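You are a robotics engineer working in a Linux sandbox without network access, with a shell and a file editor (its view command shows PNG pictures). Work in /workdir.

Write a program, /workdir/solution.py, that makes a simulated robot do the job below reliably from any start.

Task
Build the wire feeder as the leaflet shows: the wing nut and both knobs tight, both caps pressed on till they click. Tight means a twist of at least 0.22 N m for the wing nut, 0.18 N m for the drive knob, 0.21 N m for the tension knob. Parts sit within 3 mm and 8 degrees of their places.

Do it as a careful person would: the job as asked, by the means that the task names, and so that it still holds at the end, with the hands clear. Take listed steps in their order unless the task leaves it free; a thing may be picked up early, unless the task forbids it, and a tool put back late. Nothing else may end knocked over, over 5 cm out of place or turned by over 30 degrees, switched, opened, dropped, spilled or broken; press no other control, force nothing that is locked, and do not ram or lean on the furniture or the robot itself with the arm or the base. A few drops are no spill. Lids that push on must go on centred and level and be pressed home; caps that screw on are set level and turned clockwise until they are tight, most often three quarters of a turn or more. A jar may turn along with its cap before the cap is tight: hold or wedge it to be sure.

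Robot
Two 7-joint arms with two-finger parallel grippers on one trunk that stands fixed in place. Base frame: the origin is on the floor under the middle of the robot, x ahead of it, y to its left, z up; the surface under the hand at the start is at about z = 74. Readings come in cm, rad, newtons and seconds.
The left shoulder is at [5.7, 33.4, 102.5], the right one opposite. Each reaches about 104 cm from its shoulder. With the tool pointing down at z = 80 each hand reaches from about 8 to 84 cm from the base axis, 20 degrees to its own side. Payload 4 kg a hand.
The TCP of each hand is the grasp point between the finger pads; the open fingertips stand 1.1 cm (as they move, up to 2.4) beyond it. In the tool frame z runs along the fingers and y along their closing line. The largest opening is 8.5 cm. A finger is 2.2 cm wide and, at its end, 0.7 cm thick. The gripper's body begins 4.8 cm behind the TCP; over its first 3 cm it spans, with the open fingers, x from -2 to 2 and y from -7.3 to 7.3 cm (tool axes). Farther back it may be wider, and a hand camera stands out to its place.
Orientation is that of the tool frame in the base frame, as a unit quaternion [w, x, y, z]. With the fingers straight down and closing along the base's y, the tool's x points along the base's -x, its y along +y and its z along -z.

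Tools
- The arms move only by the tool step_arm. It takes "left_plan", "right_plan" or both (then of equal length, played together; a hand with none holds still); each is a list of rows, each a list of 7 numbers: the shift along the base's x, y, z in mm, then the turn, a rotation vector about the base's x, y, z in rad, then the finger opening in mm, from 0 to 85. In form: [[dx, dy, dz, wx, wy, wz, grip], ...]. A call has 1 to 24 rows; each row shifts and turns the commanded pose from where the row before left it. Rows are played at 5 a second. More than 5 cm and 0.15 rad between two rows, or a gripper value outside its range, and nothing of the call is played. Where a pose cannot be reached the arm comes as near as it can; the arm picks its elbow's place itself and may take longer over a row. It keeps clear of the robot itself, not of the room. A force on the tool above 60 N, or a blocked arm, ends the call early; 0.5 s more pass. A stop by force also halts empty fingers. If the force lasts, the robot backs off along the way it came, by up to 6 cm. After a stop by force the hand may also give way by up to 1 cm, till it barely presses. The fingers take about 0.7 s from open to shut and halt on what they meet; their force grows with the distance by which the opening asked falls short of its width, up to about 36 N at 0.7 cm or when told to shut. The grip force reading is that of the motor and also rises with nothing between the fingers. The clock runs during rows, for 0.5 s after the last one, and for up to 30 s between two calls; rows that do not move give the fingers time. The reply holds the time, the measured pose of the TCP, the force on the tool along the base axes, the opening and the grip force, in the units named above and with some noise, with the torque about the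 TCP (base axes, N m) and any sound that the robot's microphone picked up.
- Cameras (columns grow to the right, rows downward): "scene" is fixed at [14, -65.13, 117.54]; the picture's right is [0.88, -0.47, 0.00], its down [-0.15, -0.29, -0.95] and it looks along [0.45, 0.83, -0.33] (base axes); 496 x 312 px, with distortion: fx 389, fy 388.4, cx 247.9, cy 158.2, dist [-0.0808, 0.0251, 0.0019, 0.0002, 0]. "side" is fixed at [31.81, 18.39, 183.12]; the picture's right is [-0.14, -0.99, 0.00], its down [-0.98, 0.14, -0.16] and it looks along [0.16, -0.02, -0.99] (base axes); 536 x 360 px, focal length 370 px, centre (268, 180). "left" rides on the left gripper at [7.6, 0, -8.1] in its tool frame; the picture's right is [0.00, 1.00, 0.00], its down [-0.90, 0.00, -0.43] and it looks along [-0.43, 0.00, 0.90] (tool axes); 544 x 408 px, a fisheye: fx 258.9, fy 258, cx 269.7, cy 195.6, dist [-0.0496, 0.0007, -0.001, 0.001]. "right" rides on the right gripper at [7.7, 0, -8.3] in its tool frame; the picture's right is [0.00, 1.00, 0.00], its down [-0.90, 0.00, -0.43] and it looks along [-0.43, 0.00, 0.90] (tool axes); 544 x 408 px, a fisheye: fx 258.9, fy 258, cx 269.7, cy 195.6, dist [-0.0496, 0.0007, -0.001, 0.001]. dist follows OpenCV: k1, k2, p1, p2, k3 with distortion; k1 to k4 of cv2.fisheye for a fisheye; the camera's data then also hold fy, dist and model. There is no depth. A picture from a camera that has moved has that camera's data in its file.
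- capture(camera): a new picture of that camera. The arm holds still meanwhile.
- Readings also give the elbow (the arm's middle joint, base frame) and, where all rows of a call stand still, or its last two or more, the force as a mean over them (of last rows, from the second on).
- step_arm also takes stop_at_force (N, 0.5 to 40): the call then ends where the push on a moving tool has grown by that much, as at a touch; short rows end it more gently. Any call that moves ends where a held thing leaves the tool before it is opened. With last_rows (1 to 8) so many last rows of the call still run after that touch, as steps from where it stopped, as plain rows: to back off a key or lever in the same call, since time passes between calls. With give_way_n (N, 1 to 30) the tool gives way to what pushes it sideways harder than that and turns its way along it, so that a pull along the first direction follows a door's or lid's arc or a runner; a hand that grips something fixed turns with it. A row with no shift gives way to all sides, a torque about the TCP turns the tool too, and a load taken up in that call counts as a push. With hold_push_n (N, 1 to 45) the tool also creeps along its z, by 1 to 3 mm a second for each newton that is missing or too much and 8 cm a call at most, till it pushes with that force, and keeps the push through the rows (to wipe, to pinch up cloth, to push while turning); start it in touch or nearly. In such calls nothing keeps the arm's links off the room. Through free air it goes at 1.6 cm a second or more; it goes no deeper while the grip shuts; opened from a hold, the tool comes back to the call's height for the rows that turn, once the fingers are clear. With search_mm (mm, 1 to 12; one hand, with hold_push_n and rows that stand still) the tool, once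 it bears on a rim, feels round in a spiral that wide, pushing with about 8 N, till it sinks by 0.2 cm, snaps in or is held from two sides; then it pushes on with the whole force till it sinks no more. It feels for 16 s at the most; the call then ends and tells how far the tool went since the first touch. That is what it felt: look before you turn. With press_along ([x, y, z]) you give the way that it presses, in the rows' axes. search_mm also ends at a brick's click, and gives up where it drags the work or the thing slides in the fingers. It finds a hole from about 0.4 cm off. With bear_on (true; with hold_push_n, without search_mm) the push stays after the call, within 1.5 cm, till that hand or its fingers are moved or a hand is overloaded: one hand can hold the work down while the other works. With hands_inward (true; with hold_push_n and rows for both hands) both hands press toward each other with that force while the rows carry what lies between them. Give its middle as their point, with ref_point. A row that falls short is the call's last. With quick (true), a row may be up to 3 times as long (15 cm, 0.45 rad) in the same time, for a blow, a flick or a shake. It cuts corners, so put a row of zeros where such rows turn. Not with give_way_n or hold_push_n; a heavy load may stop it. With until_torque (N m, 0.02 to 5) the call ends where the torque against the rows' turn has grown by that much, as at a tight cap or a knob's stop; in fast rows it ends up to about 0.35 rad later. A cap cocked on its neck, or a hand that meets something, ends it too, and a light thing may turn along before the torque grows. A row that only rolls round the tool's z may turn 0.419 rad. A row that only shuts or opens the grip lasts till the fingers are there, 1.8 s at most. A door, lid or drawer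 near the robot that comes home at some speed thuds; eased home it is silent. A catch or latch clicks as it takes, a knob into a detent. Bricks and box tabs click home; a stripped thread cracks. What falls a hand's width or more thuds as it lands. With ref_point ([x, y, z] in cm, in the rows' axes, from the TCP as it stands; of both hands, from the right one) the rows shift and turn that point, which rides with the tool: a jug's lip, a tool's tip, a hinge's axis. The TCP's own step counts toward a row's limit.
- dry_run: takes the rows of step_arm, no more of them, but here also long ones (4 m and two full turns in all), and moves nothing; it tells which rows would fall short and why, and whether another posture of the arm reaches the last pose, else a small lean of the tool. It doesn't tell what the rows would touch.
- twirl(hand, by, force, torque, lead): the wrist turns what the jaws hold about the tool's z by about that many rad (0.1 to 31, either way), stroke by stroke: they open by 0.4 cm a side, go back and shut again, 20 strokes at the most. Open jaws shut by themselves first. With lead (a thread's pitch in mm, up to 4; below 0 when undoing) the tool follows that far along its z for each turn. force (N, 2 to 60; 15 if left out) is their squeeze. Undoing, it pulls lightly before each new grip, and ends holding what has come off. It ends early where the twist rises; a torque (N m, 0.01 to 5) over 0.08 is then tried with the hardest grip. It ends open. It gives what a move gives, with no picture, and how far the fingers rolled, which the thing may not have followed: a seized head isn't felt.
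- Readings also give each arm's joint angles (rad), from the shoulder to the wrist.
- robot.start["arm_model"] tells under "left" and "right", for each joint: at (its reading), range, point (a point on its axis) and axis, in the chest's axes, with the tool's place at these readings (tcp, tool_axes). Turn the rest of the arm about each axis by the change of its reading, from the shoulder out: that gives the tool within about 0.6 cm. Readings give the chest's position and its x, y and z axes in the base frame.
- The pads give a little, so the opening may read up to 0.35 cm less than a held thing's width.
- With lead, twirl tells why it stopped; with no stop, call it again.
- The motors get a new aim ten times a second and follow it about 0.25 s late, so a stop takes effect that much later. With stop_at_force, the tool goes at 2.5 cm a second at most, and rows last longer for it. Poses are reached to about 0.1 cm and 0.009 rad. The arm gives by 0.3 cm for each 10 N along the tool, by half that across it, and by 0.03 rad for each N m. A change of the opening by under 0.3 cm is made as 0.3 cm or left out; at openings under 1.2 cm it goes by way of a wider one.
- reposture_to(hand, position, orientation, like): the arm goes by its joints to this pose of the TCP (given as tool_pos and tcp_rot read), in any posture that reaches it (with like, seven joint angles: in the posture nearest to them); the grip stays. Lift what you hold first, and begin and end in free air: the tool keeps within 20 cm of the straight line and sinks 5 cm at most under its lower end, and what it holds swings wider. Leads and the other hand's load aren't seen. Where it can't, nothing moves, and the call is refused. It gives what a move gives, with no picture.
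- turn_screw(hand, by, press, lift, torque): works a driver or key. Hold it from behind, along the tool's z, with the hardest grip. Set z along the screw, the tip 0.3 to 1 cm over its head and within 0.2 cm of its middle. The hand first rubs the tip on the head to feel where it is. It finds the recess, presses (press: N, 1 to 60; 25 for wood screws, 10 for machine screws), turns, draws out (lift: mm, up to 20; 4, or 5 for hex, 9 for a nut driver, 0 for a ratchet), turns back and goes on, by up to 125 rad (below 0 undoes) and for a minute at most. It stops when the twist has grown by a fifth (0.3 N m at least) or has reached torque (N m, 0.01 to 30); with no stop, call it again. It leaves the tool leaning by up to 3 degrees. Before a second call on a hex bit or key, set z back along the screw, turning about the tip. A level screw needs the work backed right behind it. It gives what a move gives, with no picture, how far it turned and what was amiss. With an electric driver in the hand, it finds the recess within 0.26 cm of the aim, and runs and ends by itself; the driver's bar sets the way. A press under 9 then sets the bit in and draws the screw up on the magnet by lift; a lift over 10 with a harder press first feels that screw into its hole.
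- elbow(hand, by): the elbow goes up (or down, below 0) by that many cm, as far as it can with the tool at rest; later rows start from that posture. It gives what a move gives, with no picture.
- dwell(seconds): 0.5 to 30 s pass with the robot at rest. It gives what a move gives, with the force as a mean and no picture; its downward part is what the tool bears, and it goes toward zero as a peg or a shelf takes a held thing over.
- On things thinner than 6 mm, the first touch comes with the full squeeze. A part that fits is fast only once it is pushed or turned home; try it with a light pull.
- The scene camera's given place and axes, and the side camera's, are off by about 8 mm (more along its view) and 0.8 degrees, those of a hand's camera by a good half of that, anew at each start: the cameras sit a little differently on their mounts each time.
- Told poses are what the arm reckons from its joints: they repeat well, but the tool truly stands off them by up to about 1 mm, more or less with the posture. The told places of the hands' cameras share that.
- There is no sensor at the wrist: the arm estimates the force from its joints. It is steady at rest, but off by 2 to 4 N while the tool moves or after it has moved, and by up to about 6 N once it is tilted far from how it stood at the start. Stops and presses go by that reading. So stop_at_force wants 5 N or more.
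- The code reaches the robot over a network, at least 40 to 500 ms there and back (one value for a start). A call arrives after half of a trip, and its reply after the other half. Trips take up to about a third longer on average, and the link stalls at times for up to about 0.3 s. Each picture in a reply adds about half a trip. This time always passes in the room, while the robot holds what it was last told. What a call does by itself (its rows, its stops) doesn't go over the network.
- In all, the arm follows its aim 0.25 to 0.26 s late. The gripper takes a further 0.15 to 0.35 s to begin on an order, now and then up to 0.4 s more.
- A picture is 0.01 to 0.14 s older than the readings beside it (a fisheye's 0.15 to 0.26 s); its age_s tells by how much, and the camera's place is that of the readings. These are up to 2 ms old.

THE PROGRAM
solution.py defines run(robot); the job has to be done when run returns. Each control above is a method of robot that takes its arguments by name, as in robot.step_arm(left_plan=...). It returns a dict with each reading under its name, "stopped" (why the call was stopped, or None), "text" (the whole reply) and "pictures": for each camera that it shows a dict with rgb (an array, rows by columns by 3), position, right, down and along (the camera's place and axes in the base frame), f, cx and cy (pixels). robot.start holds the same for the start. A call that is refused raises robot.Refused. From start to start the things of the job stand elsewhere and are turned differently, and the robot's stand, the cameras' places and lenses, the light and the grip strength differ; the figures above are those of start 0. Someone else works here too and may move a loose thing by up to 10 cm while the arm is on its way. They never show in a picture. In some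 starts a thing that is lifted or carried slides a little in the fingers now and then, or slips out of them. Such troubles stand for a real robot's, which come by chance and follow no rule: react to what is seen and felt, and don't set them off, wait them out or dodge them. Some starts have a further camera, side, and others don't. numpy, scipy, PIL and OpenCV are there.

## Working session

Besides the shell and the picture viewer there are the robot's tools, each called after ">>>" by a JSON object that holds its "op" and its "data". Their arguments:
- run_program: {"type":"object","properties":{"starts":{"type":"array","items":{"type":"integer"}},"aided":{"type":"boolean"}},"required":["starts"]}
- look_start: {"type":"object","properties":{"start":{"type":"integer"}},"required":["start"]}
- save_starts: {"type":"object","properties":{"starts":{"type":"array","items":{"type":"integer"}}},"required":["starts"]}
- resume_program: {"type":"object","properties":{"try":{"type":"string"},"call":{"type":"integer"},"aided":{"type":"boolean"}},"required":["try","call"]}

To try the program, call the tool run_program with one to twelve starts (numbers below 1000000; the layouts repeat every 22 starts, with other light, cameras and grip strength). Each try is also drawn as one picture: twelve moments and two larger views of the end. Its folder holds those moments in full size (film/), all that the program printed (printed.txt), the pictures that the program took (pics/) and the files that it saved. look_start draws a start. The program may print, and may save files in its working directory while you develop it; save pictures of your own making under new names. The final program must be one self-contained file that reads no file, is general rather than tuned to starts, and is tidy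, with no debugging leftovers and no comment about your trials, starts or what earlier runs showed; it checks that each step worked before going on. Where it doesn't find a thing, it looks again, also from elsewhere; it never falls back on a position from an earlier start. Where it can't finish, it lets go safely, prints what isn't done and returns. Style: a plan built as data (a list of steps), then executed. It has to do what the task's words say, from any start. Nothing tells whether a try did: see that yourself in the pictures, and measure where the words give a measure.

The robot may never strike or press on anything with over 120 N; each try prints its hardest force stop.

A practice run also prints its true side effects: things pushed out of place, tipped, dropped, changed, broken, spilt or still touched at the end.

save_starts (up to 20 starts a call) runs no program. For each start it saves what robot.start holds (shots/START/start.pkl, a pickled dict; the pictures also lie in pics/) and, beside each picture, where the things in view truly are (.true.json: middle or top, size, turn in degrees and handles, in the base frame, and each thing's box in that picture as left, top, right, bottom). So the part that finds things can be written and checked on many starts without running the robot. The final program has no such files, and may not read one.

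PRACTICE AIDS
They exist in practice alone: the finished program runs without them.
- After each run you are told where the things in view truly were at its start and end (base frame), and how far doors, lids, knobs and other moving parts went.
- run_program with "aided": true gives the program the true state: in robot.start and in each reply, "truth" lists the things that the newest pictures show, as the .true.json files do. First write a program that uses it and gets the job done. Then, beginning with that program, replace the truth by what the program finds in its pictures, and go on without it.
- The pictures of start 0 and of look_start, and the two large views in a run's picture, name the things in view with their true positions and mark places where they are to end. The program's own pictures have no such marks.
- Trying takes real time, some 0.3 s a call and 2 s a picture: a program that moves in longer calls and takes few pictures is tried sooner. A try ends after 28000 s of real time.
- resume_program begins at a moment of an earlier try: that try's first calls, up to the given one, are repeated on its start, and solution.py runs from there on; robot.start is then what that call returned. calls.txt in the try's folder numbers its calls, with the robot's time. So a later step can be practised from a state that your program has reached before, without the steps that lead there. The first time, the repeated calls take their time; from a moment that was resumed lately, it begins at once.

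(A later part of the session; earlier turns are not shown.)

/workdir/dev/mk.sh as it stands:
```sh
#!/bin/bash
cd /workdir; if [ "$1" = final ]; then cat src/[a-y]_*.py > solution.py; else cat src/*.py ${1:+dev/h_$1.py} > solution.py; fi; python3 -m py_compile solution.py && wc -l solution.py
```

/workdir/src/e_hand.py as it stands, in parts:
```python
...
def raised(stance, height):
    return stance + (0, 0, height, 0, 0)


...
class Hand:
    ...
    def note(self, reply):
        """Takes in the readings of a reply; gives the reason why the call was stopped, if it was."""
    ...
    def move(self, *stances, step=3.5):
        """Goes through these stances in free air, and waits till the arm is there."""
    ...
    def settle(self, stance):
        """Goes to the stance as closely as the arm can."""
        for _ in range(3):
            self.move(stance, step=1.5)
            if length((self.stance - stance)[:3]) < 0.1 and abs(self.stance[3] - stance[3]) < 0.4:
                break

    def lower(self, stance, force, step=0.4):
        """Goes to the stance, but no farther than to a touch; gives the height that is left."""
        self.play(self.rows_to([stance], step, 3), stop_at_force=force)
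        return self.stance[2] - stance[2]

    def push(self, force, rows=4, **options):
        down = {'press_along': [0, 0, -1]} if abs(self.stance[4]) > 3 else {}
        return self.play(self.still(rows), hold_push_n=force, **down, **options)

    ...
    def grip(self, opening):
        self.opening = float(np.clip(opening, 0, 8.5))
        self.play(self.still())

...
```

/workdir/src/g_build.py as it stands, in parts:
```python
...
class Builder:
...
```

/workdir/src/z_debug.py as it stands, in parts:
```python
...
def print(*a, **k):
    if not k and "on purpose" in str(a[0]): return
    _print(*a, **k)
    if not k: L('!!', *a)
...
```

```bash
cd /workdir; cat src/f_plan.py; cat dev/h_x.py; cat src/z_debug.py
```

```text
# ---------------------------------------------------------------- the plan

@dataclass(frozen=True)
class Step:
    """One part to be fitted. Heights are those of its underside over the top plate."""
    part: Part
    at: tuple             # its place on the top plate
    seat: float           # where it ends
    rim: float            # where it meets the top of its pin
    loose: float = 0.0    # how far over its seat it comes to rest before it is tightened or pressed
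    lead: float = 0.0     # of its thread, if it has one
    torque: float = 0.0
    clicks: bool = False
    twists: tuple = ()    # turns to try if it will not go on
    pitches: tuple = (0, 10, -10, 20, -20)     # of the hand that fits it

    @property
    def pose(self):
        return shift(*self.at, self.seat)


SQUARE_HOLE = (5, -5, 10, -10, 15, -15, 20, -20, 26, -26, 32, -32, 38, -38, 44)
PLAN = [
    Step(DISC, SPINDLE, seat=0.0, rim=11.2, pitches=(28, -28)),
    Step(SPOOL, SPINDLE, seat=1.0, rim=11.2),
    Step(WASHER, SPINDLE, seat=6.8, rim=11.2),
    Step(SPRING, SPINDLE, seat=7.8, rim=11.2),
    Step(WING_NUT, SPINDLE, seat=9.77, rim=11.2, loose=0.78, lead=0.125, torque=0.22, pitches=(0,)),
    Step(INLET, INLET_PEG, seat=0.0, rim=0.85, twists=(3, -3)),
    Step(OUTLET, OUTLET_PEG, seat=0.0, rim=0.85, twists=(3, -3)),
    Step(SPACER, SHAFT, seat=0.0, rim=3.3),
    Step(ROLL, SHAFT, seat=1.0, rim=3.3, twists=SQUARE_HOLE),
    Step(DRIVE_KNOB, SHAFT, seat=2.2, rim=3.3, loose=0.65, lead=0.1, torque=0.18),
    Step(ARM, STUD, seat=0.0, rim=2.4, twists=(0.7, -0.7, 1.4, -1.4)),
    Step(ROLLER, ROLLER_PIN, seat=1.0, rim=3.0),
    Step(PIVOT_CAP, PIVOT_PIN, seat=1.0, rim=1.9, loose=0.1, clicks=True),
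    Step(ROLLER_CAP, ROLLER_PIN, seat=2.2, rim=3.0, loose=0.1, clicks=True),
    Step(TENSION_KNOB, STUD, seat=1.0, rim=2.4, loose=0.75, lead=0.125, torque=0.21),
]

# Stances from which the left hand looks over the table; the right one's are mirrored.
FIRST_LOOKS = [(47, 36, 98, 10, 0), (47, 12, 98, 0, 0), (63, 12, 98, 10, 0), (63, 36, 98, 10, 0),
               (69, 36, 97, 180, -12), (69, 12, 97, 180, -12)]
MORE_LOOKS = [(66, 44, 96, 90, 0), (66, 20, 96, 90, 0), (44, 44, 96, 90, 0), (44, 20, 96, 90, 0), (50, 0, 96, 90, 0),
              (38, 8, 96, 0, 0), (38, 30, 96, 0, 0), (50, 8, 96, 270, 0), (62, 32, 96, 270, 0), (42, 32, 96, 270, 0)]
PARK = (36, 42, 102, 40, 0)


# ---------------------------------------------------------------- choosing grips

OPEN, RELEASE = 1.4, 0.7      # how much wider than a part the fingers open, to take it and to let it go
HOVER = 7.0                   # height over a grip from which the part is looked at
TIGHT, ROOMY = 0.3, 1.0       # the least clearance of the hand, and one that is ample
PITCHES = (0, 10, -10, 20, -20, 30, -30, 40, -40)
BACK, FORTH = -57, 33         # the pitches between which the hand swings to stand a part up


@dataclass(frozen=True, eq=False)
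class Grip:
    """A way to hold a part that rests in some attitude."""
    hold: Hold
    yaw: float
    pitch: float
    aside: float
    attitude: np.ndarray
    rough: bool = False       # it only serves to get the part out of a cramped place

    @cached_property
    def pose(self):
        """Of the tool, in the part's frame. The pads' lower corners are at the hold's height."""
        corner = np.copysign(1.1, self.pitch)
        lean = shift(x=self.aside - corner * max(0, 1 - abs(self.pitch) / self.hold.steep)) @ turn(y=180 - self.pitch)
        place = shift(*self.hold.at, self.hold.tip) @ turn(z=self.yaw)
        return inverse(self.attitude) @ place @ lean @ shift(-corner, 0, -fingertip(self.hold.width))

    @property
    def spare(self):
        return RELEASE if self.rough else OPEN


@dataclass(eq=False)
class Move:
    """A hand holds a part by a grip and sets it at a target: its seat or a place on the table."""
    step: Step
    hand: Hand
    grip: Grip
    target: np.ndarray
    cost: float
    seats: bool = False
    then: 'Move' = None       # follows at once, with the grip shifted while the part lies between the fingers


def grips_on(holds, pitches, attitude=np.eye(4), rough=False):
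    return [Grip(hold, yaw, pitch, aside, attitude, rough) for pitch in pitches for hold in holds for yaw in hold.yaws
            for aside in hold.asides + (0.6, -0.6) * rough]


def holds_across(part, attitude):
    """The hold along y across the widest place of the part, if the fingers can take it there."""
    corners = carried(attitude, part.shape.corners)
    low, high = (corners[abs(corners[:, 1] - y) < 0.02].mean(0) for y in (corners[:, 1].min(), corners[:, 1].max()))
    x, y, z = (low + high) / 2
    hold = Hold(round(high[1] - low[1], 1), max(0.13, z - 0.8), ALONG_Y, (x, y))
    if part is WING_NUT and z < 0.9:      # a wing may touch the table
        hold = replace(hold, tip=0.05, steep=30)
    return [hold] if hold.width < 7 and abs(high[0] - low[0]) < 1.5 else []


def grips_across(part, attitude, yaws, pitches, rough=False):
    attitudes = [turn(z=yaw) @ attitude for yaw in yaws]
    return [grip for each in attitudes for grip in grips_on(holds_across(part, each), pitches, each, rough)]


def swing_of(grip):
    """How far the hand can tip the part up."""
    return min(tilt_of(grip.attitude), grip.pitch - BACK if grip.yaw == 0 else FORTH - grip.pitch)


def swung(part, grip, angle):
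    """The held part, tipped up by this angle and lowered till it or the fingers are about to touch."""
    attitude = part.resting(turn(y=angle) @ grip.attitude)
    lowest = carried(attitude @ grip.pose, hand_points(grip.hold.width))[:, 2].min()
    return shift(z=max(0, 0.12 - lowest)) @ attitude


class Planner:
    """Finds the moves that bring a step's part toward its seat."""

    def __init__(self, hands, bench, step, rng, whim):
        self.hands, self.bench, self.step, self.part = hands, bench, step, step.part
        self.room = Room(bench, without=[step.part])
        self.rng, self.whim = rng, whim      # after a failure, chance has a say in the choice
        self.clearances = {}

    def cost(self, hand, pose, grip, spare, reserve=0.0):
        """Of going down to this grip on the part at this pose, with the fingers that much wider than the part."""
        tool, width = pose @ grip.pose, grip.hold.width
        effort = hand.effort(hand.stance_for(tool), reserve) if abs(tool[2, 1]) < 0.1 else np.inf
        if effort == np.inf:
            return effort
        key = (*tool[:3].round(2).ravel() + 0.0, width, spare)
        if key not in self.clearances:
            points = np.vstack([hand_points(width), hand_points(round(width + spare, 1))])
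            self.clearances[key] = self.room.clearance(carried(tool, points), ROOMY)
        clearance = self.clearances[key]
        return effort + 8 * (ROOMY - clearance) if clearance >= (0.05 if grip.rough else TIGHT) else np.inf

    def picks(self, pose, grips, reserve=0.0):
        """The hands and grips that can take the part at this pose, with their costs; the best come first."""
        picks = [(self.cost(hand, pose, grip, grip.spare + reserve / 2, reserve) + abs(grip.aside), hand, grip)
                 for grip in grips for hand in self.hands]
        return sorted((pick for pick in picks if pick[0] < np.inf), key=lambda pick: pick[0])

    def moves(self, picks, targets, seats=False):
        """The moves that can be made of these picks and targets; the best come first."""
        spare = RELEASE if seats else OPEN
        moves = [Move(self.step, hand, grip, target, cost + self.cost(hand, target, grip, spare), seats)
                 for cost, hand, grip in picks for target in targets]
        possible = [move for move in moves if move.cost < np.inf]
        return sorted(possible, key=lambda move: move.cost + self.whim * self.rng.random())

    def fittings(self, pose, reserve=0.0):
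        """The moves from this pose straight to the seat."""
        seat = self.bench.feeder @ self.step.pose @ shift(z=self.step.loose)
        targets = [seat @ turn(z=yaw) for yaw in range(0, 360, self.part.period or 15)]
        grips = grips_on(self.part.holds[:1], self.step.pitches)
        moves = self.moves(self.picks(pose, grips, reserve), targets, seats=True)
        high = max(0, self.step.rim - self.step.seat - 3)
        return [m for m in moves if m.hand.effort(raised(m.hand.stance_for(m.target @ m.grip.pose), high)) < np.inf]

    def turnings(self):
        """The hands and grips that can turn the part on its thread, each with the yaw up to which it has room;
        the best come first."""
        place, found = shift(*(self.bench.feeder @ self.step.pose)[:3, 3]), []
        for hand, pitch in product(self.hands, self.step.pitches):
            yaws = MID_YAW * hand.sign + np.arange(-110, 111, 10)
            grips = [Grip(self.part.holds[0], yaw, pitch, 0, np.eye(4)) for yaw in yaws]
            for free, run in groupby(grips, lambda grip: self.cost(hand, place, grip, OPEN, reserve=-0.5) < np.inf):
                run = list(run)
                if free and len(run) > 6:
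                    cost = 8 * abs(pitch) - 10 * len(run) + 50 * self.whim * self.rng.random()
                    found.append((cost, hand, run[0], run[-1].yaw))
        return [way[1:] for way in sorted(found, key=lambda way: way[0])]

    def pressings(self):
        """The hands and grips with which the shut fingertips can press on the part; the best come first."""
        pose = shift(*(self.bench.feeder @ self.step.pose)[:3, 3])
        grips = grips_on([Hold(0.0, self.part.shape.corners[:, 2].max())], self.step.pitches)
        ways = [(self.cost(hand, pose, grip, 0.0), hand, grip) for grip in grips for hand in self.hands]
        return [way[1:] for way in sorted(ways, key=lambda way: way[0]) if way[0] < np.inf]

    def free_places(self, attitude, near):
        """Poses for the part on bare table, for each spot a list of them; the nearest spots come first."""
        spots = np.mgrid[self.bench.front + 10:76:2.5, -42:45:2.5].reshape(2, -1).T
        spots = spots[np.argsort(length(spots - near[:2]) + 10 * self.whim * self.rng.random(len(spots)))]
        centred = shift(*-self.part.middle(attitude)[:2], TABLE + 0.01) @ attitude
        points = np.vstack(self.part.shape.skins)[::3]
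        for spot in spots:
            if self.room.clearance(np.array([[*spot, TABLE]]), 4) > 3:
                poses = [shift(*spot) @ turn(z=yaw) @ centred for yaw in range(0, 360, 15)]
                yield [pose for pose in poses if self.room.clearance(carried(pose, points), 3) > 2.5]

    def stagings(self, picks, attitude, near, on_the_way=()):
        """Moves to places on the table from which the part can go to its seat, and where the hand also has
        room for the attitudes and grips that it passes on the way."""
        for places in islice(self.free_places(attitude, near), 150 if picks else 0):
            verdicts = {}
            for move in self.moves(picks, places):
                place = move.target @ inverse(attitude)
                if any(self.cost(move.hand, place @ at, grip, RELEASE) == np.inf for at, grip in on_the_way):
                    continue
                key = id(move.target) if self.part.period in (180, 360) else 0
                if key not in verdicts:
                    verdicts[key] = bool(self.fittings(settled(self.part, move.target), reserve=2))
                if verdicts[key]:
                    yield move
                    break

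    def rightings(self, pose):
        """Moves that stand the part up: in one swing where the first grip allows that, else with a second grip."""
        part, lying = self.part, self.part.attitude_of(pose)
        tilt = tilt_of(lying)
        yaws = range(0, 360, 90 if part.period else 30) if tilt > 170 else (0,)
        picks = self.picks(pose, grips_across(part, lying, yaws, (*PITCHES, -50)))
        for pick in picks:
            if tilt - swing_of(pick[2]) < 15:
                yield from islice(self.stagings([pick], swung(part, pick[2], swing_of(pick[2])), pose[:3, 3]), 3)
        for cost, hand, grip in picks:
            halfway = swung(part, grip, tilt - 90)
            level = part.resting(halfway)
            holds = holds_across(part, level)
            if tilt - swing_of(grip) > 90 or not holds:
                continue
            second = Grip(holds[0], grip.yaw, FORTH - 8 if grip.yaw == 0 else BACK + 7, 0, level)
            last, passed = swung(part, second, swing_of(second)), [(halfway, grip), (level, second)]
            for move in islice(self.stagings([(cost, hand, second)], last, pose[:3, 3], passed), 3):
                yield Move(self.step, hand, grip, move.target @ inverse(last) @ halfway, cost, then=move)

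    def overturnings(self, pose):
        """Moves that turn the arm, which is too long to be taken by its ends, end over end till it leans so far
        that it tips upright when it is let go."""
        grips = grips_across(ARM, ARM.attitude_of(pose), (90, 270), (40,))
        for pick in self.picks(pose, [grip for grip in grips if grip.yaw == 0]):
            leaning = swung(ARM, pick[2], 112)
            flat = shift(z=-TABLE) @ settled(ARM, leaning)
            for places in islice(self.free_places(flat, pose[:3, 3]), 150):
                yield from self.moves([pick], [place @ inverse(flat) @ leaning for place in places])[:1]

    def advances(self, pose):
        """Moves to the seat, or to where the part stands upright and can go there."""
        if tilt_of(pose) < 10:
            yield from self.fittings(pose)[:8]
        elif self.part is ARM and tilt_of(pose) > 120:
            yield from self.overturnings(pose)
        else:
            yield from self.rightings(pose)
        yield from self.stagings(self.picks(pose, grips_on(self.part.holds, PITCHES))[:24], np.eye(4), pose[:3, 3])

    def removals(self, near):
        """Moves that take the part, however it can be had, to a free place and leave it lying as it does."""
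        part, pose = self.part, self.bench.loose[self.part]
        lying = part.attitude_of(pose)
        grips = grips_on(part.holds, PITCHES, rough=True)
        if tilt_of(pose) > 10 or part.period:
            grips += grips_across(part, lying, range(0, 180, 15), PITCHES, rough=True)
        picks = self.picks(pose, grips)[:24]
        for places in islice(self.free_places(lying, near), 0, 100 if picks else 0, 5):
            for move in self.moves(picks, places)[:3]:
                if any(self.advances(settled(part, move.target))):
                    yield move

    def options(self):
        """The moves that may come next; the best come first. The last ones take a neighbour out of the way."""
        pose = self.bench.loose[self.part]
        yield from islice(self.advances(pose), 20)
        yield from islice(self.removals(pose[:3, 3]), 10)
        away = {step: step.part.middle(self.bench.loose[step.part]) - self.part.middle(pose)
                for step in PLAN if step.part in self.bench.loose and step is not self.step}
        for step in sorted(away, key=lambda step: length(away[step])):
            if length(away[step]) < 6 + step.part.shape.size[0] / 2:
                planner = Planner(self.hands, self.bench, step, self.rng, self.whim)
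                yield from islice(planner.removals(pose[:3, 3] + 18 * unit(away[step])), 3)

def _run(robot):
    b = Builder(robot); h = b.hands[0]
    def tr(w):
        t = [t for t in robot.capture(camera='left')['truth'] if t['name'] == 'roller cap']; print(w, h.stance, t and (t[0]['centre'], t[0]['foot_top_z'], t[0]['tilt']))
    h.opening = 0; h.move(raised(h.stance, 5), step=1)
    top = np.array([58.64, 7.02, 83.75, 195, 0]); h.grip(2.6); h.move(raised(top, 3)); tr('before')
    h.lower(top, 7); h.grip(0); print(h.width, h.stance)
    for i in range(8):
        r = robot.step_arm(left_plan=[[0, 0, 1, 0, 0, 0, 0]] + [[0] * 7] * 2); print(r['left_tool_pos'], r['left_ft_force'], [l for l in r['text'].split('\n') if 'heard' in l])
    h.note(r); h.aim = h.pose; tr('pulled')
    h.lower(raised(top, -0.05), 9, 0.1); h.grip(2.6); h.move(raised(top, 4)); tr('left')
    h.grip(0); h.settle(raised(top, 2)); h.lower(raised(top, .5), 7, .3)
    for f in (15, 30): h.push(f); print(f, h.stance, h.clicked)
    h.move(raised(top, 5)); h.grip(3); tr('pressed')


# ---------------------------------------------------------------- development log
import time as _time, traceback as _tb
np.set_printoptions(precision=2, suppress=True, linewidth=200)
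_log = open('log.txt', 'w', buffering=1)
_all = open('all.txt', 'w', buffering=1)
_truth, _state = {}, {'clock': 0, 'n': 0}
def L(*a): print('%6.1f #%d' % (_state['clock'], _state['n']), *a, file=_log)
def _tn(p): return 'small wire spool' if p.name == 'spool' else p.name
def _tr(p):
    t = _truth.get(_tn(p)); return '' if t is None else 'TRUE %s yaw %s tilt %s' % (t['centre'], t['yaw'], t['tilt'])
class _Robot:
    def __init__(s, r): s.r = r; s.start = r.start; s.Refused = r.Refused
    def __getattr__(s, name):
        def call(**kw):
            _state['n'] += 1
            r = getattr(s.r, name)(**kw)
            _state['clock'] = r.get('clock', _state['clock'])
            for t in r.get('truth') or (): _truth[t['name']] = t
            if name == 'capture': _state['pic'], _state['truth'] = r['pictures'][kw['camera']], r.get('truth')
            if name == 'dry_run':
                if 'fall short' in r['text']: L('    dry:', r['text'][:200].replace('\n', ' | '))
            elif name != 'capture':
                extra = [l[:150] for l in r['text'].split('\n') if not l.startswith(('clock', 'left_', 'right_', 'chest', 'stops so far')) and 'changed by as much' not in l and 'joints allow' not in l]
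                side = kw.get('hand') or ('left' if 'left_plan' in kw else 'right')
                opts = {k: v for k, v in kw.items() if 'plan' not in k}
                print('%6.1f #%d' % (_state['clock'], _state['n']), name, opts, [np.sum(v, 0)[:6] if 'plan' in k else '' for k, v in kw.items()][0], len(kw.get(side + '_plan', ())), r[side + '_tool_pos'], 'F', r[side + '_ft_force'], 'T', r[side + '_wrist_torque'], 'w', r[side + '_width'], r[side + '_grip_force'], 'J', r[side + '_joint angles'], *extra, file=_all)
                if extra or opts: L('    ', name, opts, r[side + '_tool_pos'], 'F', r[side + '_ft_force'], 'Tz', r[side + '_wrist_torque'][2], 'w', r[side + '_width'], 'STOP' if r['stopped'] else '', *extra)
            return r
        return call
def _wrap(cls, name, after):
    f = getattr(cls, name)
    def g(*a, **k):
        t = _time.process_time()
        try: r = f(*a, **k)
        except Exception as e: L(name, 'RAISED', repr(e)); raise
        after(r, _time.process_time() - t, *a, **k); return r
    setattr(cls, name, g)
_sc = {}
_wrap(View, 'likeness', lambda r, t, *a, **k: _sc.update(like=round(r, 2)))
_wrap(View, 'fit', lambda r, t, v, shape, pose, *a, **k: _sc.update({'plate' if shape is TOP_PLATE else 'fit': np.r_[(r - pose)[:3, 3], wrapped(heading(r) - heading(pose))]}))
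_wrap(Builder, 'survey', lambda r, t, b, w, **k: L('survey %.1fs' % t, b.bench.feeder[:3, 3], heading(b.bench.feeder), 'missing', [p.name for p in PARTS if p not in b.bench.loose and p not in b.bench.fitted]))
_wrap(Builder, 'choose', lambda r, t, b, s: L(s.part.name.upper(), 'plan %.1fs' % t, r.hand.side, 'final' if r.seats else 'stage', 'ROUGH ' + r.step.part.name if r.grip.rough else '', 'cost %.1f' % r.cost, r.hand.stance_for(b.bench.loose[r.step.part] @ r.grip.pose), r.hand.stance_for(r.target @ r.grip.pose), r.then and r.hand.stance_for(r.then.target @ r.then.grip.pose) if r.then else ''))
_wrap(Builder, 'locate', lambda r, t, b, h, p: L('  locate %.0fs' % t, r, _sc['best'], p.middle(b.bench.loose[p]), '%.0f' % tilt_of(b.bench.loose[p]), '%.0f' % heading(b.bench.loose[p]), _tr(p)))
_wrap(Builder, 'take', lambda r, t, b, m: L('  take', r, 'w', m.hand.width))
_wrap(Builder, 'held_pose', lambda r, t, h, v, p, e: L('  held', _sc['like'], None if r is None else ((r - e)[:3, 3], p.middle(h.pose @ r), round(heading(h.pose @ r), 1)), _tr(p)))
Builder.held_pose = staticmethod(Builder.held_pose)
_wrap(Builder, 'aim', lambda r, t, b, s, m: L('  aim plate', _sc['plate'], r, 'at', m.hand.stance - r, 'part', s.part.middle(m.hand.pose @ m.hand.load[1])))
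_wrap(Builder, 'insert', lambda r, t, s, h, st: L('  inserted', h.stance - st))
Builder.insert = staticmethod(Builder.insert)
_wrap(Builder, 'on_pin', lambda r, t, b, h, s: L('  on_pin', _sc['best'], r is not None and (s.part.middle(r), round(heading(r))), _sc['plate'], _tr(s.part)))
_bo = best_of
def best_of(x):
    r = _bo(x); _sc['best'] = round(r[0], 2); return r
_wrap(Planner, 'turnings', lambda r, t, p: L('  turnings', [(h.side, g.pitch, g.yaw, y) for h, g, y in r[:2]]))
_wrap(Builder, 'tighten', lambda r, t, b, s: L('  tightened %.2f' % b.turns, _tr(s.part)))
_wrap(Builder, 'press', lambda r, t, b, s: L('  pressed', r.side, r.stance))
_wrap(Builder, 'survey', lambda r, t, b, w, **k: [L('   found', p.name, b.bench.doubts[p], p in b.bench.fitted, p in b.bench.loose and (p.middle(b.bench.loose[p]), round(tilt_of(b.bench.loose[p]))), _tr(p)) for p in [w.part] if p is not DISC])
_move = Hand.move
def _m(h, *s, **k):
    try: _move(h, *s, **k)
    except Trouble: L('  MOVE FAILED', s[-1], 'at', h.stance); raise
Hand.move = _m
import pickle as _pk, sys as _sys
_benches = []
def _snap(b, step, why): _benches.append(dict(why=why, n=_state['n'], part=step.part.name, bare=b.bare.copy(), gap=b.gap.astype(np.float16), front=b.front, feeder=b.feeder, loose={p.name: x for p, x in b.loose.items()}, fitted={p.name: x for p, x in b.fitted.items()}))
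_choose = Builder.choose
def _ch(b, step, *a, **k):
    try: return _choose(b, step, *a, **k)
    except Trouble: _snap(b.bench, step, 'choose'); raise
Builder.choose = _ch
_views = []
_look = Hand.look
def _lk(h):
    v = _look(h); f = _sys._getframe(1); loc = f.f_locals; b = loc['self'].bench
    part = loc.get('part') or getattr(loc.get('step'), 'part', None)
    _views.append(dict(tag=f.f_code.co_name, n=_state['n'], side=h.side, png=cv2.imencode('.png', v.rgb)[1], cam={k: x for k, x in _state['pic'].items() if k != 'rgb'}, tool=h.pose, width=h.width, mount=h.mount, part=part and part.name,
                       held=h.load and h.load[1], known=b.loose.get(part), feeder=b.feeder, fitted={p.name: x for p, x in b.fitted.items()}, truth=_state['truth'], pose=loc.get('pose')))
    return v
Hand.look = _lk
_sight = Bench.sight
def _si(b, views):
    t = _time.process_time(); _sight(b, views)
    bad = [(p.name, p.middle(P), round(tilt_of(P)), _tr(p)) for p, P in b.loose.items() if _tn(p) in _truth and length(p.middle(P) - _truth[_tn(p)]['centre']) > 0.8]
    L('   sight %d views %.0fs' % (len(views), _time.process_time() - t), 'missing', [p.name for p in PARTS if p not in b.loose and p not in b.fitted], 'WRONG' if bad else '', *bad)
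Bench.sight = _si
_creep = Hand.creep
def _cr(h, f, a, *r, **k):
    y = h.stance[3]; _state['tz'] = []; s = _creep(h, f, a, *r, **k)
    L('   creep %.0f to %.0f' % (y, h.stance[3]), s, h.width, ' '.join('%d' % round(100 * x) for x in _state['tz'][-24:]))
    _state['crept'] = h.twist
    return s
Hand.creep = _cr
_wrap(Hand, 'roll', lambda r, t, h, *a, **k: _state.setdefault('tz', []).append(h.twist))
_grip = Hand.grip
def _gr(h, o):
    _grip(h, o)
    if 'crept' in _state:
        loc = _sys._getframe(1).f_locals; tw = h.twist
        t = _truth and [t for t in h.robot.capture(camera=h.side)['truth'] if t['name'] == loc['part'].name]
        L('     twist %.2f' % (_state.pop('crept') - tw), 'turns %.2f' % loc['self'].turns, t and (t[0]['centre'], t[0]['yaw']))
Hand.grip = _gr
_print = print
def print(*a, **k):
    if not k and "on purpose" in str(a[0]): return
    _print(*a, **k)
    if not k: L('!!', *a)
_run = run
def run(robot):
    try: _run(_Robot(robot))
    except Exception: L(_tb.format_exc()); raise
    finally: _pk.dump(_views, open('views.pkl', 'wb')); _pk.dump(_benches, open('benches.pkl', 'wb'))
    L('END cpu %.0f' % _time.process_time())
```

```bash
cd /workdir; grep -n -E "#72[4-9] |#73[0-9] " runs/038_start224/all.txt | cut -c1-420; echo; grep -h -B3 -A2 "snap" runs/048_start23[2-5]/all.txt | cut -c1-330 | head -70
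```

```text
612:1236.5 #724 step_arm {} [ 0.24  0.2  71.33 -0.    0.   -0.  ] 4 [68.79, 29.59, 83.74] F [-0.1, 0.2, 0.1] T [-0.1, 0.12, 0.0] w 1.68 23.5
613:1240.6 #725 step_arm {} [-101.58 -225.95   51.05   -0.      0.      0.79] 17 [58.68, 7.08, 88.86] F [-0.3, 1.1, 0.2] T [-0.08, 0.14, 0.05] w 1.68 23.9
614:1241.7 #726 step_arm {} [ -0.17  -0.11 -38.1   -0.    -0.     0.  ] 2 [58.68, 7.06, 85.02] F [-0.3, -0.3, 0.2] T [-0.01, 0.16, 0.01] w 1.68 24.0
615:1243.0 #728 step_arm {} [ 0.52 -0.31 -2.94 -0.    0.    0.  ] 1 [58.68, 7.08, 84.72] F [-1.5, -0.2, 0.3] T [0.02, -0.03, 0.09] w 1.68 24.0
616:1244.6 #729 step_arm {'stop_at_force': 7} [  0.04  -0.19 -13.44  -0.     0.     0.  ] 5 [58.66, 6.99, 84.2] F [-1.4, 0.5, -2.7] T [0.01, 0.18, 0.05] w 1.68 23.6 heard: snap, pop
617:1246.5 #730 step_arm {'stop_at_force': 7} [ 0.33  0.28 -8.1   0.   -0.    0.  ] 3 [58.61, 7.01, 83.7] F [-1.1, -0.7, 1.2] T [0.13, 0.06, 0.17] w 1.68 23.9
618:1247.8 #731 step_arm {} [0. 0. 0. 0. 0. 0.] 1 [58.77, 7.03, 83.67] F [-0.5, -0.5, 1.8] T [0.07, 0.0, 0.13] w 2.39 0.1
619:1249.5 #732 step_arm {} [ 1.6  0.2 49.7  0.   0.   0. ] 5 [58.89, 7.04, 88.65] F [-0.1, 0.1, 0.5] T [0.03, 0.14, -0.11] w 2.35 0.0
620:1251.3 #733 step_arm {} [-2.71 -0.36 10.9  -0.    0.   -0.26] 3 [58.6, 7.0, 89.73] F [0.1, 1.4, -0.1] T [-0.22, 0.18, 0.02] w 2.96 0.1
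621:1253.1 #735 step_arm {} [0. 0. 0. 0. 0. 0.] 1 [58.61, 7.02, 89.71] F [0.3, 1.2, -0.1] T [-0.17, 0.18, -0.05] w 0.0 19.3
622:1254.4 #736 step_arm {} [ -0.04   0.51 -37.93   0.    -0.     0.  ] 3 [58.54, 7.09, 85.94] F [-1.8, -1.2, 2.2] T [0.1, -0.2, 0.14] w 0.0 19.5
623:1256.1 #737 step_arm {'stop_at_force': 7} [  0.03  -0.12 -14.96   0.    -0.    -0.  ] 5 [58.64, 7.09, 84.83] F [-1.9, -0.7, 6.9] T [0.13, -0.02, 0.04] w 0.0 14.6
624:1257.6 #738 step_arm {'hold_push_n': 15} [0. 0. 0. 0. 0. 0.] 4 [58.65, 7.06, 84.82] F [-5.8, 0.8, 15.5] T [0.21, 0.06, -0.01] w 0.0 13.6
625:1259.3 #739 step_arm {} [-1.   -0.11 49.34 -0.    0.   -0.  ] 5 [58.55, 7.06, 88.92] F [-0.1, -1.5, 0.3] T [0.22, 0.19, 0.04] w 0.0 19.5

1361.7 #838 step_arm {'hold_push_n': 8} [0. 0. 0. 0. 0. 0.] 3 [61.95, 5.87, 83.34] F [1.3, 0.5, 7.2] T [0.13, 0.21, 0.1] w 2.0 28.8 J [0.538, 0.927, 0.188, 1.093, -0.159, 1.129, 1.218]
1366.9 #839 step_arm {'hold_push_n': 8, 'search_mm': 4} [0. 0. 0. 0. 0. 0.] 2 [61.83, 6.16, 82.61] F [1.3, 1.5, 0.4] T [-0.14, 0.0, 0.12] w 2.0 28.8 J [0.522, 0.925, 0.171, 1.121, -0.162, 1.098, 1.232] the left tool went since the first touch: [-0.13, 0.27, -0.72] stopped in row 2 (left hand): it sank and bears again, or is held
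1367.9 #840 step_arm {'stop_at_force': 7} [ 0.    0.   -3.43  0.01  0.01  0.01] 2 [61.85, 6.12, 82.59] F [-0.2, 1.8, 5.1] T [-0.06, 0.07, 0.12] w 2.0 29.0 J [0.529, 0.932, 0.18, 1.108, -0.159, 1.112, 1.215]
1369.5 #841 step_arm {} [0. 0. 0. 0. 0. 0.] 1 [61.83, 6.13, 82.59] F [1.7, 1.0, -0.9] T [-0.02, -0.01, 0.1] w 2.66 0.0 J [0.529, 0.932, 0.178, 1.107, -0.157, 1.114, 1.215] heard: snap
1371.3 #842 step_arm {} [ 0.   -0.3  53.23 -0.   -0.    0.  ] 6 [61.84, 6.14, 87.6] F [-0.6, -0.1, 0.1] T [-0.01, -0.22, 0.13] w 2.66 0.1 J [0.525, 0.878, 0.176, 1.049, -0.143, 1.222, 1.203]
1374.3 #843 step_arm {} [ 0.6  -0.36 11.57 -0.    0.    0.78] 10 [61.83, 6.11, 88.76] F [-0.6, -0.3, -1.1] T [-0.04, -0.13, 0.08] w 3.0 0.1 J [0.604, 0.881, 0.365, 1.033, -0.291, 1.274, 0.51]
--
1414.9 #874 step_arm {} [0. 0. 0. 0. 0. 0.] 1 [58.69, 1.78, 89.8] F [0.5, 1.9, -2.6] T [-0.2, -0.24, 0.11] w 0.0 22.8 J [0.764, 0.867, 0.52, 1.07, -0.401, 1.292, -0.295]
1416.1 #875 step_arm {} [ -0.24   0.6  -38.09   0.     0.     0.  ] 3 [58.66, 1.88, 85.98] F [-0.2, -0.2, 0.7] T [-0.06, 0.11, 0.16] w 0.0 23.0 J [0.759, 0.902, 0.501, 1.126, -0.415, 1.204, -0.278]
1418.0 #876 step_arm {'stop_at_force': 7} [ -0.04   0.07 -14.94   0.     0.     0.  ] 5 [58.72, 1.87, 85.01] F [-1.1, 0.3, 1.5] T [-0.04, -0.18, 0.08] w 0.0 18.9 J [0.754, 0.916, 0.492, 1.129, -0.419, 1.189, -0.274]
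1419.5 #877 step_arm {'hold_push_n': 15} [0. 0. 0. 0. 0. 0.] 4 [58.69, 1.85, 84.87] F [-4.9, 2.5, 14.4] T [-0.03, -0.05, 0.11] w 0.0 18.6 J [0.752, 0.916, 0.489, 1.134, -0.421, 1.182, -0.272] heard: snap
1421.2 #878 step_arm {} [-0.43  0.52 49.3   0.01  0.    0.  ] 5 [58.62, 1.95, 88.96] F [0.7, 0.9, -1.6] T [-0.31, -0.24, 0.19] w 0.0 23.5 J [0.752, 0.878, 0.499, 1.07, -0.387, 1.286, -0.302]
1422.4 #879 step_arm {} [0. 0. 0. 0. 0. 0.] 3 [58.61, 1.94, 88.93] F [0.8, 1.0, -1.6] T [-0.32, -0.23, 0.19] w 0.0 23.0 J [0.752, 0.878, 0.499, 1.07, -0.387, 1.286, -0.302]
--
1095.0 #666 step_arm {} [0. 0. 0. 0. 0. 0.] 1 [61.84, -3.76, 88.62] F [4.5, 1.2, 2.3] T [-0.21, 0.57, -0.18] w 0.0 31.0 J [0.15, 1.065, -0.953, 0.953, 0.805, 1.431, -0.101]
1096.3 #667 step_arm {} [ -0.36  -0.2  -37.91  -0.     0.     0.  ] 3 [61.83, -3.78, 84.83] F [3.4, 0.1, 1.7] T [-0.04, 0.27, -0.28] w 0.0 30.6 J [0.14, 1.112, -0.949, 0.998, 0.838, 1.368, -0.127]
1098.3 #668 step_arm {'stop_at_force': 7} [ -0.11   0.04 -14.85  -0.     0.    -0.  ] 5 [61.86, -3.74, 83.9] F [1.9, 0.6, 2.3] T [-0.17, 0.14, -0.19] w 0.0 33.1 J [0.141, 1.121, -0.939, 1.007, 0.841, 1.349, -0.131]
1099.7 #669 step_arm {'hold_push_n': 15} [0. 0. 0. 0. 0. 0.] 4 [61.85, -3.75, 83.77] F [-1.3, -1.8, 13.7] T [-0.16, 0.18, -0.24] w 0.0 32.7 J [0.141, 1.121, -0.935, 1.012, 0.84, 1.342, -0.133] heard: snap
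1101.5 #670 step_arm {} [-0.57 -0.15 49.1  -0.    0.01 -0.  ] 5 [61.74, -3.79, 87.81] F [2.3, 0.4, 2.4] T [-0.13, 0.25, -0.28] w 0.0 30.8 J [0.157, 1.077, -0.939, 0.946, 0.799, 1.433, -0.096]
1102.8 #671 step_arm {} [0. 0. 0. 0. 0. 0.] 3 [61.74, -3.79, 87.81] F [2.2, 0.3, 2.5] T [-0.12, 0.25, -0.29] w 0.0 30.3 J [0.159, 1.079, -0.939, 0.944, 0.799, 1.433, -0.096]
--
1136.7 #695 step_arm {} [0. 0. 0. 0. 0. 0.] 1 [58.47, -7.97, 89.76] F [3.4, -0.4, 1.6] T [0.13, 0.51, -0.05] w 0.0 34.5 J [0.079, 0.913, -0.819, 1.175, 0.641, 1.309, -0.85]
1138.0 #696 step_arm {} [  0.23   0.82 -38.     0.    -0.     0.  ] 3 [58.55, -7.86, 85.95] F [2.6, -0.5, 2.2] T [0.1, 0.33, -0.08] w 0.0 34.6 J [0.086, 0.953, -0.787, 1.218, 0.658, 1.229, -0.869]
1140.1 #697 step_arm {'stop_at_force': 7} [ -0.04  -0.17 -15.06   0.    -0.    -0.  ] 6 [58.58, -7.85, 84.97] F [2.7, -0.3, 3.9] T [-0.01, 0.28, -0.06] w 0.0 33.2 J [0.087, 0.963, -0.777, 1.229, 0.663, 1.206, -0.873]
1141.5 #698 step_arm {'hold_push_n': 15} [0. 0. 0. 0. 0. 0.] 4 [58.59, -7.88, 84.83] F [-1.2, -1.6, 14.2] T [-0.13, 0.26, -0.08] w 0.0 32.5 J [0.087, 0.963, -0.773, 1.232, 0.663, 1.201, -0.874] heard: snap
1143.2 #699 step_arm {} [-0.52 -0.36 49.    0.   -0.   -0.  ] 5 [58.47, -7.87, 89.09] F [2.7, 0.4, 1.8] T [-0.04, 0.16, -0.18] w 0.0 34.6 J [0.086, 0.906, -0.787, 1.194, 0.621, 1.274, -0.843]
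1144.5 #700 step_arm {} [0. 0. 0. 0. 0. 0.] 3 [58.47, -7.88, 89.04] F [2.7, 0.6, 1.9] T [-0.07, 0.15, -0.2] w 0.0 34.9 J [0.086, 0.908, -0.787, 1.194, 0.621, 1.274, -0.843]
--
1500.0 #766 step_arm {} [0. 0. 0. 0. 0. 0.] 1 [62.0, -8.78, 88.65] F [1.1, 0.0, -1.6] T [0.05, 0.13, 0.09] w 0.0 21.1 J [0.234, 0.88, -0.394, 1.072, 0.321, 1.241, 0.185]
1501.7 #767 step_arm {} [ -0.57  -0.37 -37.84  -0.     0.    -0.  ] 3 [61.98, -8.77, 84.85] F [0.3, 2.3, 2.7] T [-0.46, 0.03, 0.06] w 0.0 20.9 J [0.234, 0.923, -0.384, 1.112, 0.328, 1.166, 0.178]
1504.0 #768 step_arm {'stop_at_force': 7} [ -0.17  -0.14 -14.81  -0.    -0.     0.  ] 5 [61.98, -8.84, 83.88] F [0.9, 1.2, 3.2] T [-0.31, 0.13, 0.17] w 0.0 15.6 J [0.232, 0.934, -0.379, 1.124, 0.33, 1.143, 0.176]
1505.7 #769 step_arm {'hold_push_n': 15} [0. 0. 0. 0. 0. 0.] 4 [61.99, -8.83, 83.76] F [-2.2, -1.2, 13.7] T [-0.33, 0.15, 0.18] w 0.0 15.8 J [0.234, 0.934, -0.377, 1.129, 0.332, 1.136, 0.175] heard: snap
1507.7 #770 step_arm {} [-0.67  0.12 49.54 -0.    0.    0.  ] 5 [61.92, -8.78, 87.95] F [-0.6, 0.5, -2.1] T [0.04, 0.04, 0.06] w 0.0 20.8 J [0.234, 0.887, -0.386, 1.079, 0.312, 1.229, 0.192]
1509.2 #771 step_arm {} [0. 0. 0. 0. 0. 0.] 3 [61.92, -8.8, 87.9] F [-0.7, 0.6, -2.0] T [0.01, 0.02, 0.04] w 0.0 20.9 J [0.234, 0.888, -0.386, 1.079, 0.312, 1.229, 0.19]
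--
1550.5 #796 step_arm {} [-0.06  0.25  0.16  0.    0.    0.  ] 1 [58.62, -13.04, 85.93] F [0.3, 0.3, -1.5] T [-0.1, 0.07, 0.14] w 0.0 20.1 J [0.269, 0.777, -0.175, 1.333, 0.147, 1.044, -0.469]
1551.6 #797 step_arm {} [0.06 0.31 0.1  0.   0.   0.  ] 1 [58.6, -12.87, 85.93] F [0.6, -0.6, -1.9] T [-0.06, 0.15, 0.02] w 0.0 20.0 J [0.271, 0.777, -0.175, 1.332, 0.147, 1.044, -0.471]
1553.7 #798 step_arm {'stop_at_force': 7} [  0.12  -0.2  -14.9    0.     0.     0.  ] 5 [58.63, -12.91, 84.97] F [1.3, -0.1, -0.1] T [-0.05, 0.07, 0.1] w 0.0 15.5 J [0.267, 0.791, -0.176, 1.339, 0.147, 1.025, -0.463]
1555.5 #799 step_arm {'hold_push_n': 15} [0. 0. 0. 0. 0. 0.] 4 [58.61, -12.87, 84.83] F [-4.4, -2.3, 15.1] T [-0.07, 0.14, 0.11] w 0.0 15.9 J [0.269, 0.791, -0.175, 1.344, 0.147, 1.018, -0.464] heard: snap
1557.4 #800 step_arm {} [ 0.29 -0.68 49.34 -0.    0.   -0.01] 5 [58.67, -12.97, 88.82] F [-0.3, -0.5, -2.9] T [0.0, 0.01, -0.03] w 0.0 20.7 J [0.267, 0.745, -0.176, 1.292, 0.133, 1.117, -0.459]
1558.9 #801 step_arm {} [0. 0. 0. 0. 0. 0.] 3 [58.67, -12.99, 88.77] F [-0.3, -0.5, -2.7] T [0.03, 0.03, -0.04] w 0.0 20.1 J [0.267, 0.745, -0.176, 1.292, 0.133, 1.117, -0.459]
--
1325.5 #814 step_arm {} [0. 0. 0. 0. 0. 0.] 1 [61.9, 1.13, 88.71] F [-0.9, -1.1, -0.2] T [0.04, -0.29, 0.27] w 0.0 16.8 J [0.904, 1.136, 1.232, 0.916, -1.03, 1.587, 0.726]
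1326.8 #815 step_arm {} [ -0.1   -0.26 -37.94   0.    -0.    -0.  ] 3 [61.86, 1.12, 84.92] F [-2.3, -0.2, 1.9] T [-0.16, -0.35, 0.21] w 0.0 17.1 J [0.915, 1.173, 1.201, 0.972, -1.04, 1.513, 0.75]
1328.7 #816 step_arm {'stop_at_force': 7} [  0.11   0.15 -15.06   0.    -0.     0.  ] 6 [61.9, 1.17, 83.79] F [-2.8, -0.6, 7.1] T [0.17, -0.23, 0.28] w 0.0 11.3 J [0.922, 1.192, 1.213, 0.988, -1.065, 1.499, 0.764]
1330.2 #817 step_arm {'hold_push_n': 15} [0. 0. 0. 0. 0. 0.] 4 [61.88, 1.2, 83.67] F [-3.8, 1.3, 14.6] T [0.21, -0.11, 0.32] w 0.0 11.3 J [0.922, 1.194, 1.21, 0.991, -1.063, 1.496, 0.764] heard: snap
1332.1 #818 step_arm {} [ 0.16 -0.31 50.31  0.    0.   -0.  ] 6 [61.9, 1.11, 87.86] F [-1.5, -0.9, -0.5] T [0.12, -0.26, -0.03] w 0.0 16.7 J [0.899, 1.141, 1.206, 0.918, -1.016, 1.571, 0.723]
1333.5 #819 step_arm {} [0. 0. 0. 0. 0. 0.] 3 [61.88, 1.1, 87.82] F [-1.5, -1.1, -0.4] T [0.14, -0.28, -0.02] w 0.0 16.7 J [0.899, 1.141, 1.206, 0.918, -1.016, 1.571, 0.723]
--
1378.1 #846 step_arm {} [0. 0. 0. 0. 0. 0.] 1 [58.64, -2.99, 89.71] F [-1.4, 0.0, -0.4] T [0.01, -0.26, 0.04] w 0.0 16.2 J [0.574, 0.824, 0.129, 1.087, -0.103, 1.237, -0.452]
1379.4 #847 step_arm {} [ -0.71   0.56 -37.88  -0.    -0.    -0.  ] 3 [58.57, -2.94, 85.99] F [0.8, 0.2, 0.8] T [0.21, 0.17, 0.2] w 0.0 16.4 J [0.574, 0.86, 0.124, 1.14, -0.106, 1.147, -0.449]
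1381.5 #848 step_arm {'stop_at_force': 7} [ -0.03   0.02 -15.12  -0.    -0.     0.  ] 6 [58.6, -2.93, 84.96] F [-0.4, 1.3, 1.6] T [-0.06, 0.03, 0.17] w 0.0 11.1 J [0.574, 0.873, 0.122, 1.148, -0.106, 1.126, -0.449]
1383.0 #849 step_arm {'hold_push_n': 15} [0. 0. 0. 0. 0. 0.] 4 [58.59, -2.92, 84.84] F [-4.9, -1.3, 14.9] T [-0.16, 0.08, 0.11] w 0.0 10.8 J [0.576, 0.876, 0.124, 1.147, -0.105, 1.126, -0.45] heard: snap
1384.7 #850 step_arm {} [-0.3  -0.14 49.11  0.    0.    0.  ] 5 [58.52, -2.92, 88.91] F [-0.7, -0.1, 0.8] T [0.18, 0.04, -0.11] w 0.0 15.5 J [0.578, 0.831, 0.127, 1.096, -0.098, 1.22, -0.457]
1386.0 #851 step_arm {} [0. 0. 0. 0. 0. 0.] 3 [58.51, -2.92, 88.86] F [-0.6, 0.1, 0.5] T [0.17, 0.06, -0.12] w 0.0 15.9 J [0.578, 0.833, 0.126, 1.096, -0.098, 1.222, -0.457]
```

```bash
cd /workdir; cat src/a_head.py; grep -n "CAP" src/*.py; ls runs | tail -30; cat dev/h_res.py; cat dev/mkres.py
```

```text
"""Builds the wire feeder of the leaflet from the loose parts on the table.

Lengths are in cm, forces in N, torques in N m and angles in degrees. A pose is a 4 x 4 matrix.
"""
from collections import Counter
from dataclasses import dataclass, replace
from functools import cached_property, lru_cache
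from itertools import groupby, islice, product

import cv2
import numpy as np
from scipy.ndimage import gaussian_filter1d, maximum_filter1d
from scipy.optimize import least_squares, linear_sum_assignment
from scipy.spatial import ConvexHull
from scipy.spatial.transform import Rotation

TABLE = 74.0          # height of the table top
PLATE = 4.8           # height of the feeder's top plate over the table


class Trouble(Exception):
    """A step did not work out as it should."""


# ---------------------------------------------------------------- poses

def shift(x=0.0, y=0.0, z=0.0):
    pose = np.eye(4)
    pose[:3, 3] = x, y, z
    return pose


def turn(x=0.0, y=0.0, z=0.0):
    """A turn by this rotation vector."""
    pose = np.eye(4)
    pose[:3, :3] = cv2.Rodrigues(np.radians([x, y, z]))[0]
    return pose


def inverse(pose):
    return np.linalg.inv(pose)


def carried(pose, points):
    return np.asarray(points) @ pose[:3, :3].T + pose[:3, 3]


def heading(pose):
    """The turn about the vertical of a pose whose y axis is level."""
    return np.degrees(np.arctan2(-pose[0, 1], pose[1, 1]))


def tilt_of(pose):
    return np.degrees(np.arccos(np.clip(pose[2, 2], -1, 1)))


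def tilted_alike(pose, other):
    """Whether a thing is tilted the same way and as high up at both poses."""
    return length(pose[2] - other[2]) < 0.25


def wrapped(angle, period=360):
    return (angle + period / 2) % period - period / 2


def length(vector):
    return np.linalg.norm(vector, axis=-1)


def unit(vector):
    return vector / (length(vector)[..., None] + 1e-12)

src/b_shapes.py:213:CAP_TUMBLES = ((90, 0), (180, 0))
src/b_shapes.py:236:PIVOT_CAP = Part('pivot cap', cap_shape(1.0, 1.55, 0.4), (-0.05, 0.05), [Hold(2.0, 0.15)], 0, CAP_TUMBLES)
src/b_shapes.py:237:ROLLER_CAP = Part('roller cap', cap_shape(0.85, 1.4, 0.5), (-0.74, 0.0), [Hold(1.7, 0.15)], 0, CAP_TUMBLES)
src/b_shapes.py:240:PARTS = (DISC, SPOOL, WASHER, SPRING, WING_NUT, INLET, OUTLET, SPACER, ROLL, DRIVE_KNOB, ARM, ROLLER, PIVOT_CAP,
src/b_shapes.py:241:         ROLLER_CAP, TENSION_KNOB)
src/f_plan.py:38:    Step(PIVOT_CAP, PIVOT_PIN, seat=1.0, rim=1.9, loose=0.1, clicks=True),
src/f_plan.py:39:    Step(ROLLER_CAP, ROLLER_PIN, seat=2.2, rim=3.0, loose=0.1, clicks=True),
037_start114
038_start220
038_start221
038_start222
038_start223
038_start224
038_start225
038_start226
038_start227
038_start228
038_start229
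038_start230
038_start231
044_start228
044_start510
045_start226
046_start226
047_start226
048_start228
048_start232
048_start233
048_start234
048_start235
048_start236
048_start237
048_start238
048_start239
048_start510
049_start224
050_start224

ATTEMPTS = 3
def _run(robot):
    b = Builder(robot); N = {p.name: p for p in PARTS}
    for h in b.hands: h.mount = np.array({'left': [-0.09437932237135349, 0.0321319120157068, -0.13661722760057607, -0.33673788316746733, 0.4569135703474817, 0.19253678763307547], 'right': [0.021245653120764634, -0.21857694007981807, 0.7260995011446025, -0.32175220468202836, -0.09321551721600674, 0.008642489079426741]}[h.side])
    b.bench.feeder = np.array([[-0.00028372664000917883, 0.9999999597495961, 0.0, 57.05738665303028], [-0.999999959749596, -0.0002837266400091803, 0.0, 14.086073432872102], [0.0, 0.0, 1.0, 78.71933887779831], [0.0, 0.0, 0.0, 1.0]])
    b.bench.fitted = {N[k]: np.array(x) for k, x in {'brake disc': [[0.8655507568932983, -0.500821212850892, 0.0, -7.5], [0.500821212850892, 0.8655507568932983, 0.0, 0.0], [0.0, 0.0, 1.0, 0.0], [0.0, 0.0, 0.0, 1.0]], 'spool': [[0.7075216116653698, -0.7066917072008398, 0.0, -7.5], [0.7066917072008398, 0.7075216116653698, 0.0, 0.0], [0.0, 0.0, 1.0, 1.0], [0.0, 0.0, 0.0, 1.0]], 'spool washer': [[0.0002629267241583269, -0.9999999654347682, 0.0, -7.5], [0.9999999654347682, 0.0002629267241583269, 0.0, 0.0], [0.0, 0.0, 1.0, 6.8], [0.0, 0.0, 0.0, 1.0]], 'brake spring': [[0.2581378092186557, -0.9661081054684267, 0.0, -7.5], [0.9661081054684267, 0.2581378092186557, 0.0, 0.0], [0.0, 0.0, 0.9999999999999999, 7.8], [0.0, 0.0, 0.0, 1.0]], 'wing nut': [[0.18223199506141527, 0.9832555618840588, 0.0, -7.5], [-0.9832555618840588, 0.18223199506141527, 0.0, 0.0], [0.0, 0.0, 1.0, 9.77], [0.0, 0.0, 0.0, 1.0]], 'inlet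 guide': [[0.9999999528659307, 0.0003070311652751058, 0.0, 2.8], [-0.0003070311652751058, 0.9999999528659307, 0.0, 0.0], [0.0, 0.0, 1.0, 0.0], [0.0, 0.0, 0.0, 1.0]], 'outlet guide': [[0.9999999965345553, 8.325196275640672e-05, 0.0, 11.2], [-8.325196275640672e-05, 0.9999999965345553, 0.0, 0.0], [0.0, 0.0, 1.0, 0.0], [0.0, 0.0, 0.0, 1.0]], 'shaft spacer': [[0.2587993923753127, -0.9659310920071726, 0.0, 7.0], [0.9659310920071726, 0.2587993923753127, 0.0, -1.55], [0.0, 0.0, 1.0, 0.0], [0.0, 0.0, 0.0, 1.0]], 'drive roll': [[-0.9999997852505884, 0.0006553615620050295, 0.0, 7.0], [-0.0006553615620050295, -0.9999997852505884, 0.0, -1.55], [0.0, 0.0, 1.0, 1.0], [0.0, 0.0, 0.0, 1.0]], 'drive knob': [[0.11369375090235945, -0.993515843359205, 0.0, 7.0], [0.993515843359205, 0.11369375090235945, 0.0, -1.55], [0.0, 0.0, 1.0, 2.2], [0.0, 0.0, 0.0, 1.0]]}.items()}
    b.bench.gap[:] = 20
    todo = [s for s in PLAN if s.part not in b.bench.fitted]
    b.bench.doubts[todo[0].part] = 1
    b.recover()
    for s in todo[:1]:
        if not b.carry_out(s): print('Not done', s.part.name); break
    b.withdraw()
# mkres.py RUN_startS N [last part]: harness that goes on from call N
import sys,pickle,numpy as np
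V=[d for d in pickle.load(open(f'/workdir/runs/{sys.argv[1]}/views.pkl','rb')) if d['n']<=int(sys.argv[2])]
m={d['side']:d['mount'].tolist() for d in V}; d=V[-1]
open('/workdir/dev/h_res.py','w').write(f'''
ATTEMPTS = 3
def _run(robot):
    b = Builder(robot); N = {{p.name: p for p in PARTS}}
    for h in b.hands: h.mount = np.array({m}[h.side])
    b.bench.feeder = np.array({d['feeder'].tolist()})
    b.bench.fitted = {{N[k]: np.array(x) for k, x in { {k:x.tolist() for k,x in d['fitted'].items()} }.items()}}
    b.bench.gap[:] = 20
    todo = [s for s in PLAN if s.part not in b.bench.fitted]
    b.bench.doubts[todo[0].part] = 1
    b.recover()
    for s in todo[:{sys.argv[3] if len(sys.argv)>3 else 1}]:
        if not b.carry_out(s): print('Not done', s.part.name); break
    b.withdraw()
''')
```

```bash
cd /workdir; cat > dev/h_x.py <<'EOF'

def _run(robot):
    b = Builder(robot); h = b.hands[0]
    def tr(w):
        t = [t for t in robot.capture(camera='left')['truth'] if t['name'] == 'roller cap']; print(w, h.stance, t and (t[0]['centre'], t[0]['foot_top_z'], t[0]['tilt']))
    def heard(r): return [l for l in r['text'].split('\n') if 'heard' in l]
    top = np.array([58.64, 7.02, 83.72, 195, 0])
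    h.opening = 0; h.move(raised(h.stance, 5), step=1)
    for lift in (3.0, 3.0):
        h.grip(2.6); h.move(raised(top, 3)); tr('before')
        h.settle(top); h.grip(0); print(h.width, h.stance)
        for i in range(6):
            r = robot.step_arm(left_plan=[[0, 0, 1, 0, 0, 0, 0]] + [[0] * 7] * 2); print(r['left_tool_pos'], r['left_ft_force'], heard(r))
        h.note(r); h.aim = h.pose
        h.move(raised(top, lift)); tr('pulled'); robot.dwell(seconds=2)
        h.settle(raised(top, 1.1))
        print(h.lower(raised(top, 0.25), 7, 0.3)); h.grip(2.6); h.move(raised(top, 4)); tr('left')
        h.grip(0); h.settle(raised(top, 2.2)); h.lower(raised(top, .8), 7, .3); print('touch', h.stance)
        h.clicked = False
        for f in (15, 30): h.push(f); print(f, h.stance, h.clicked)
        h.move(raised(top, 5)); h.grip(3); tr('pressed')
EOF
dev/mk.sh x
```

```text
2005 solution.py
```

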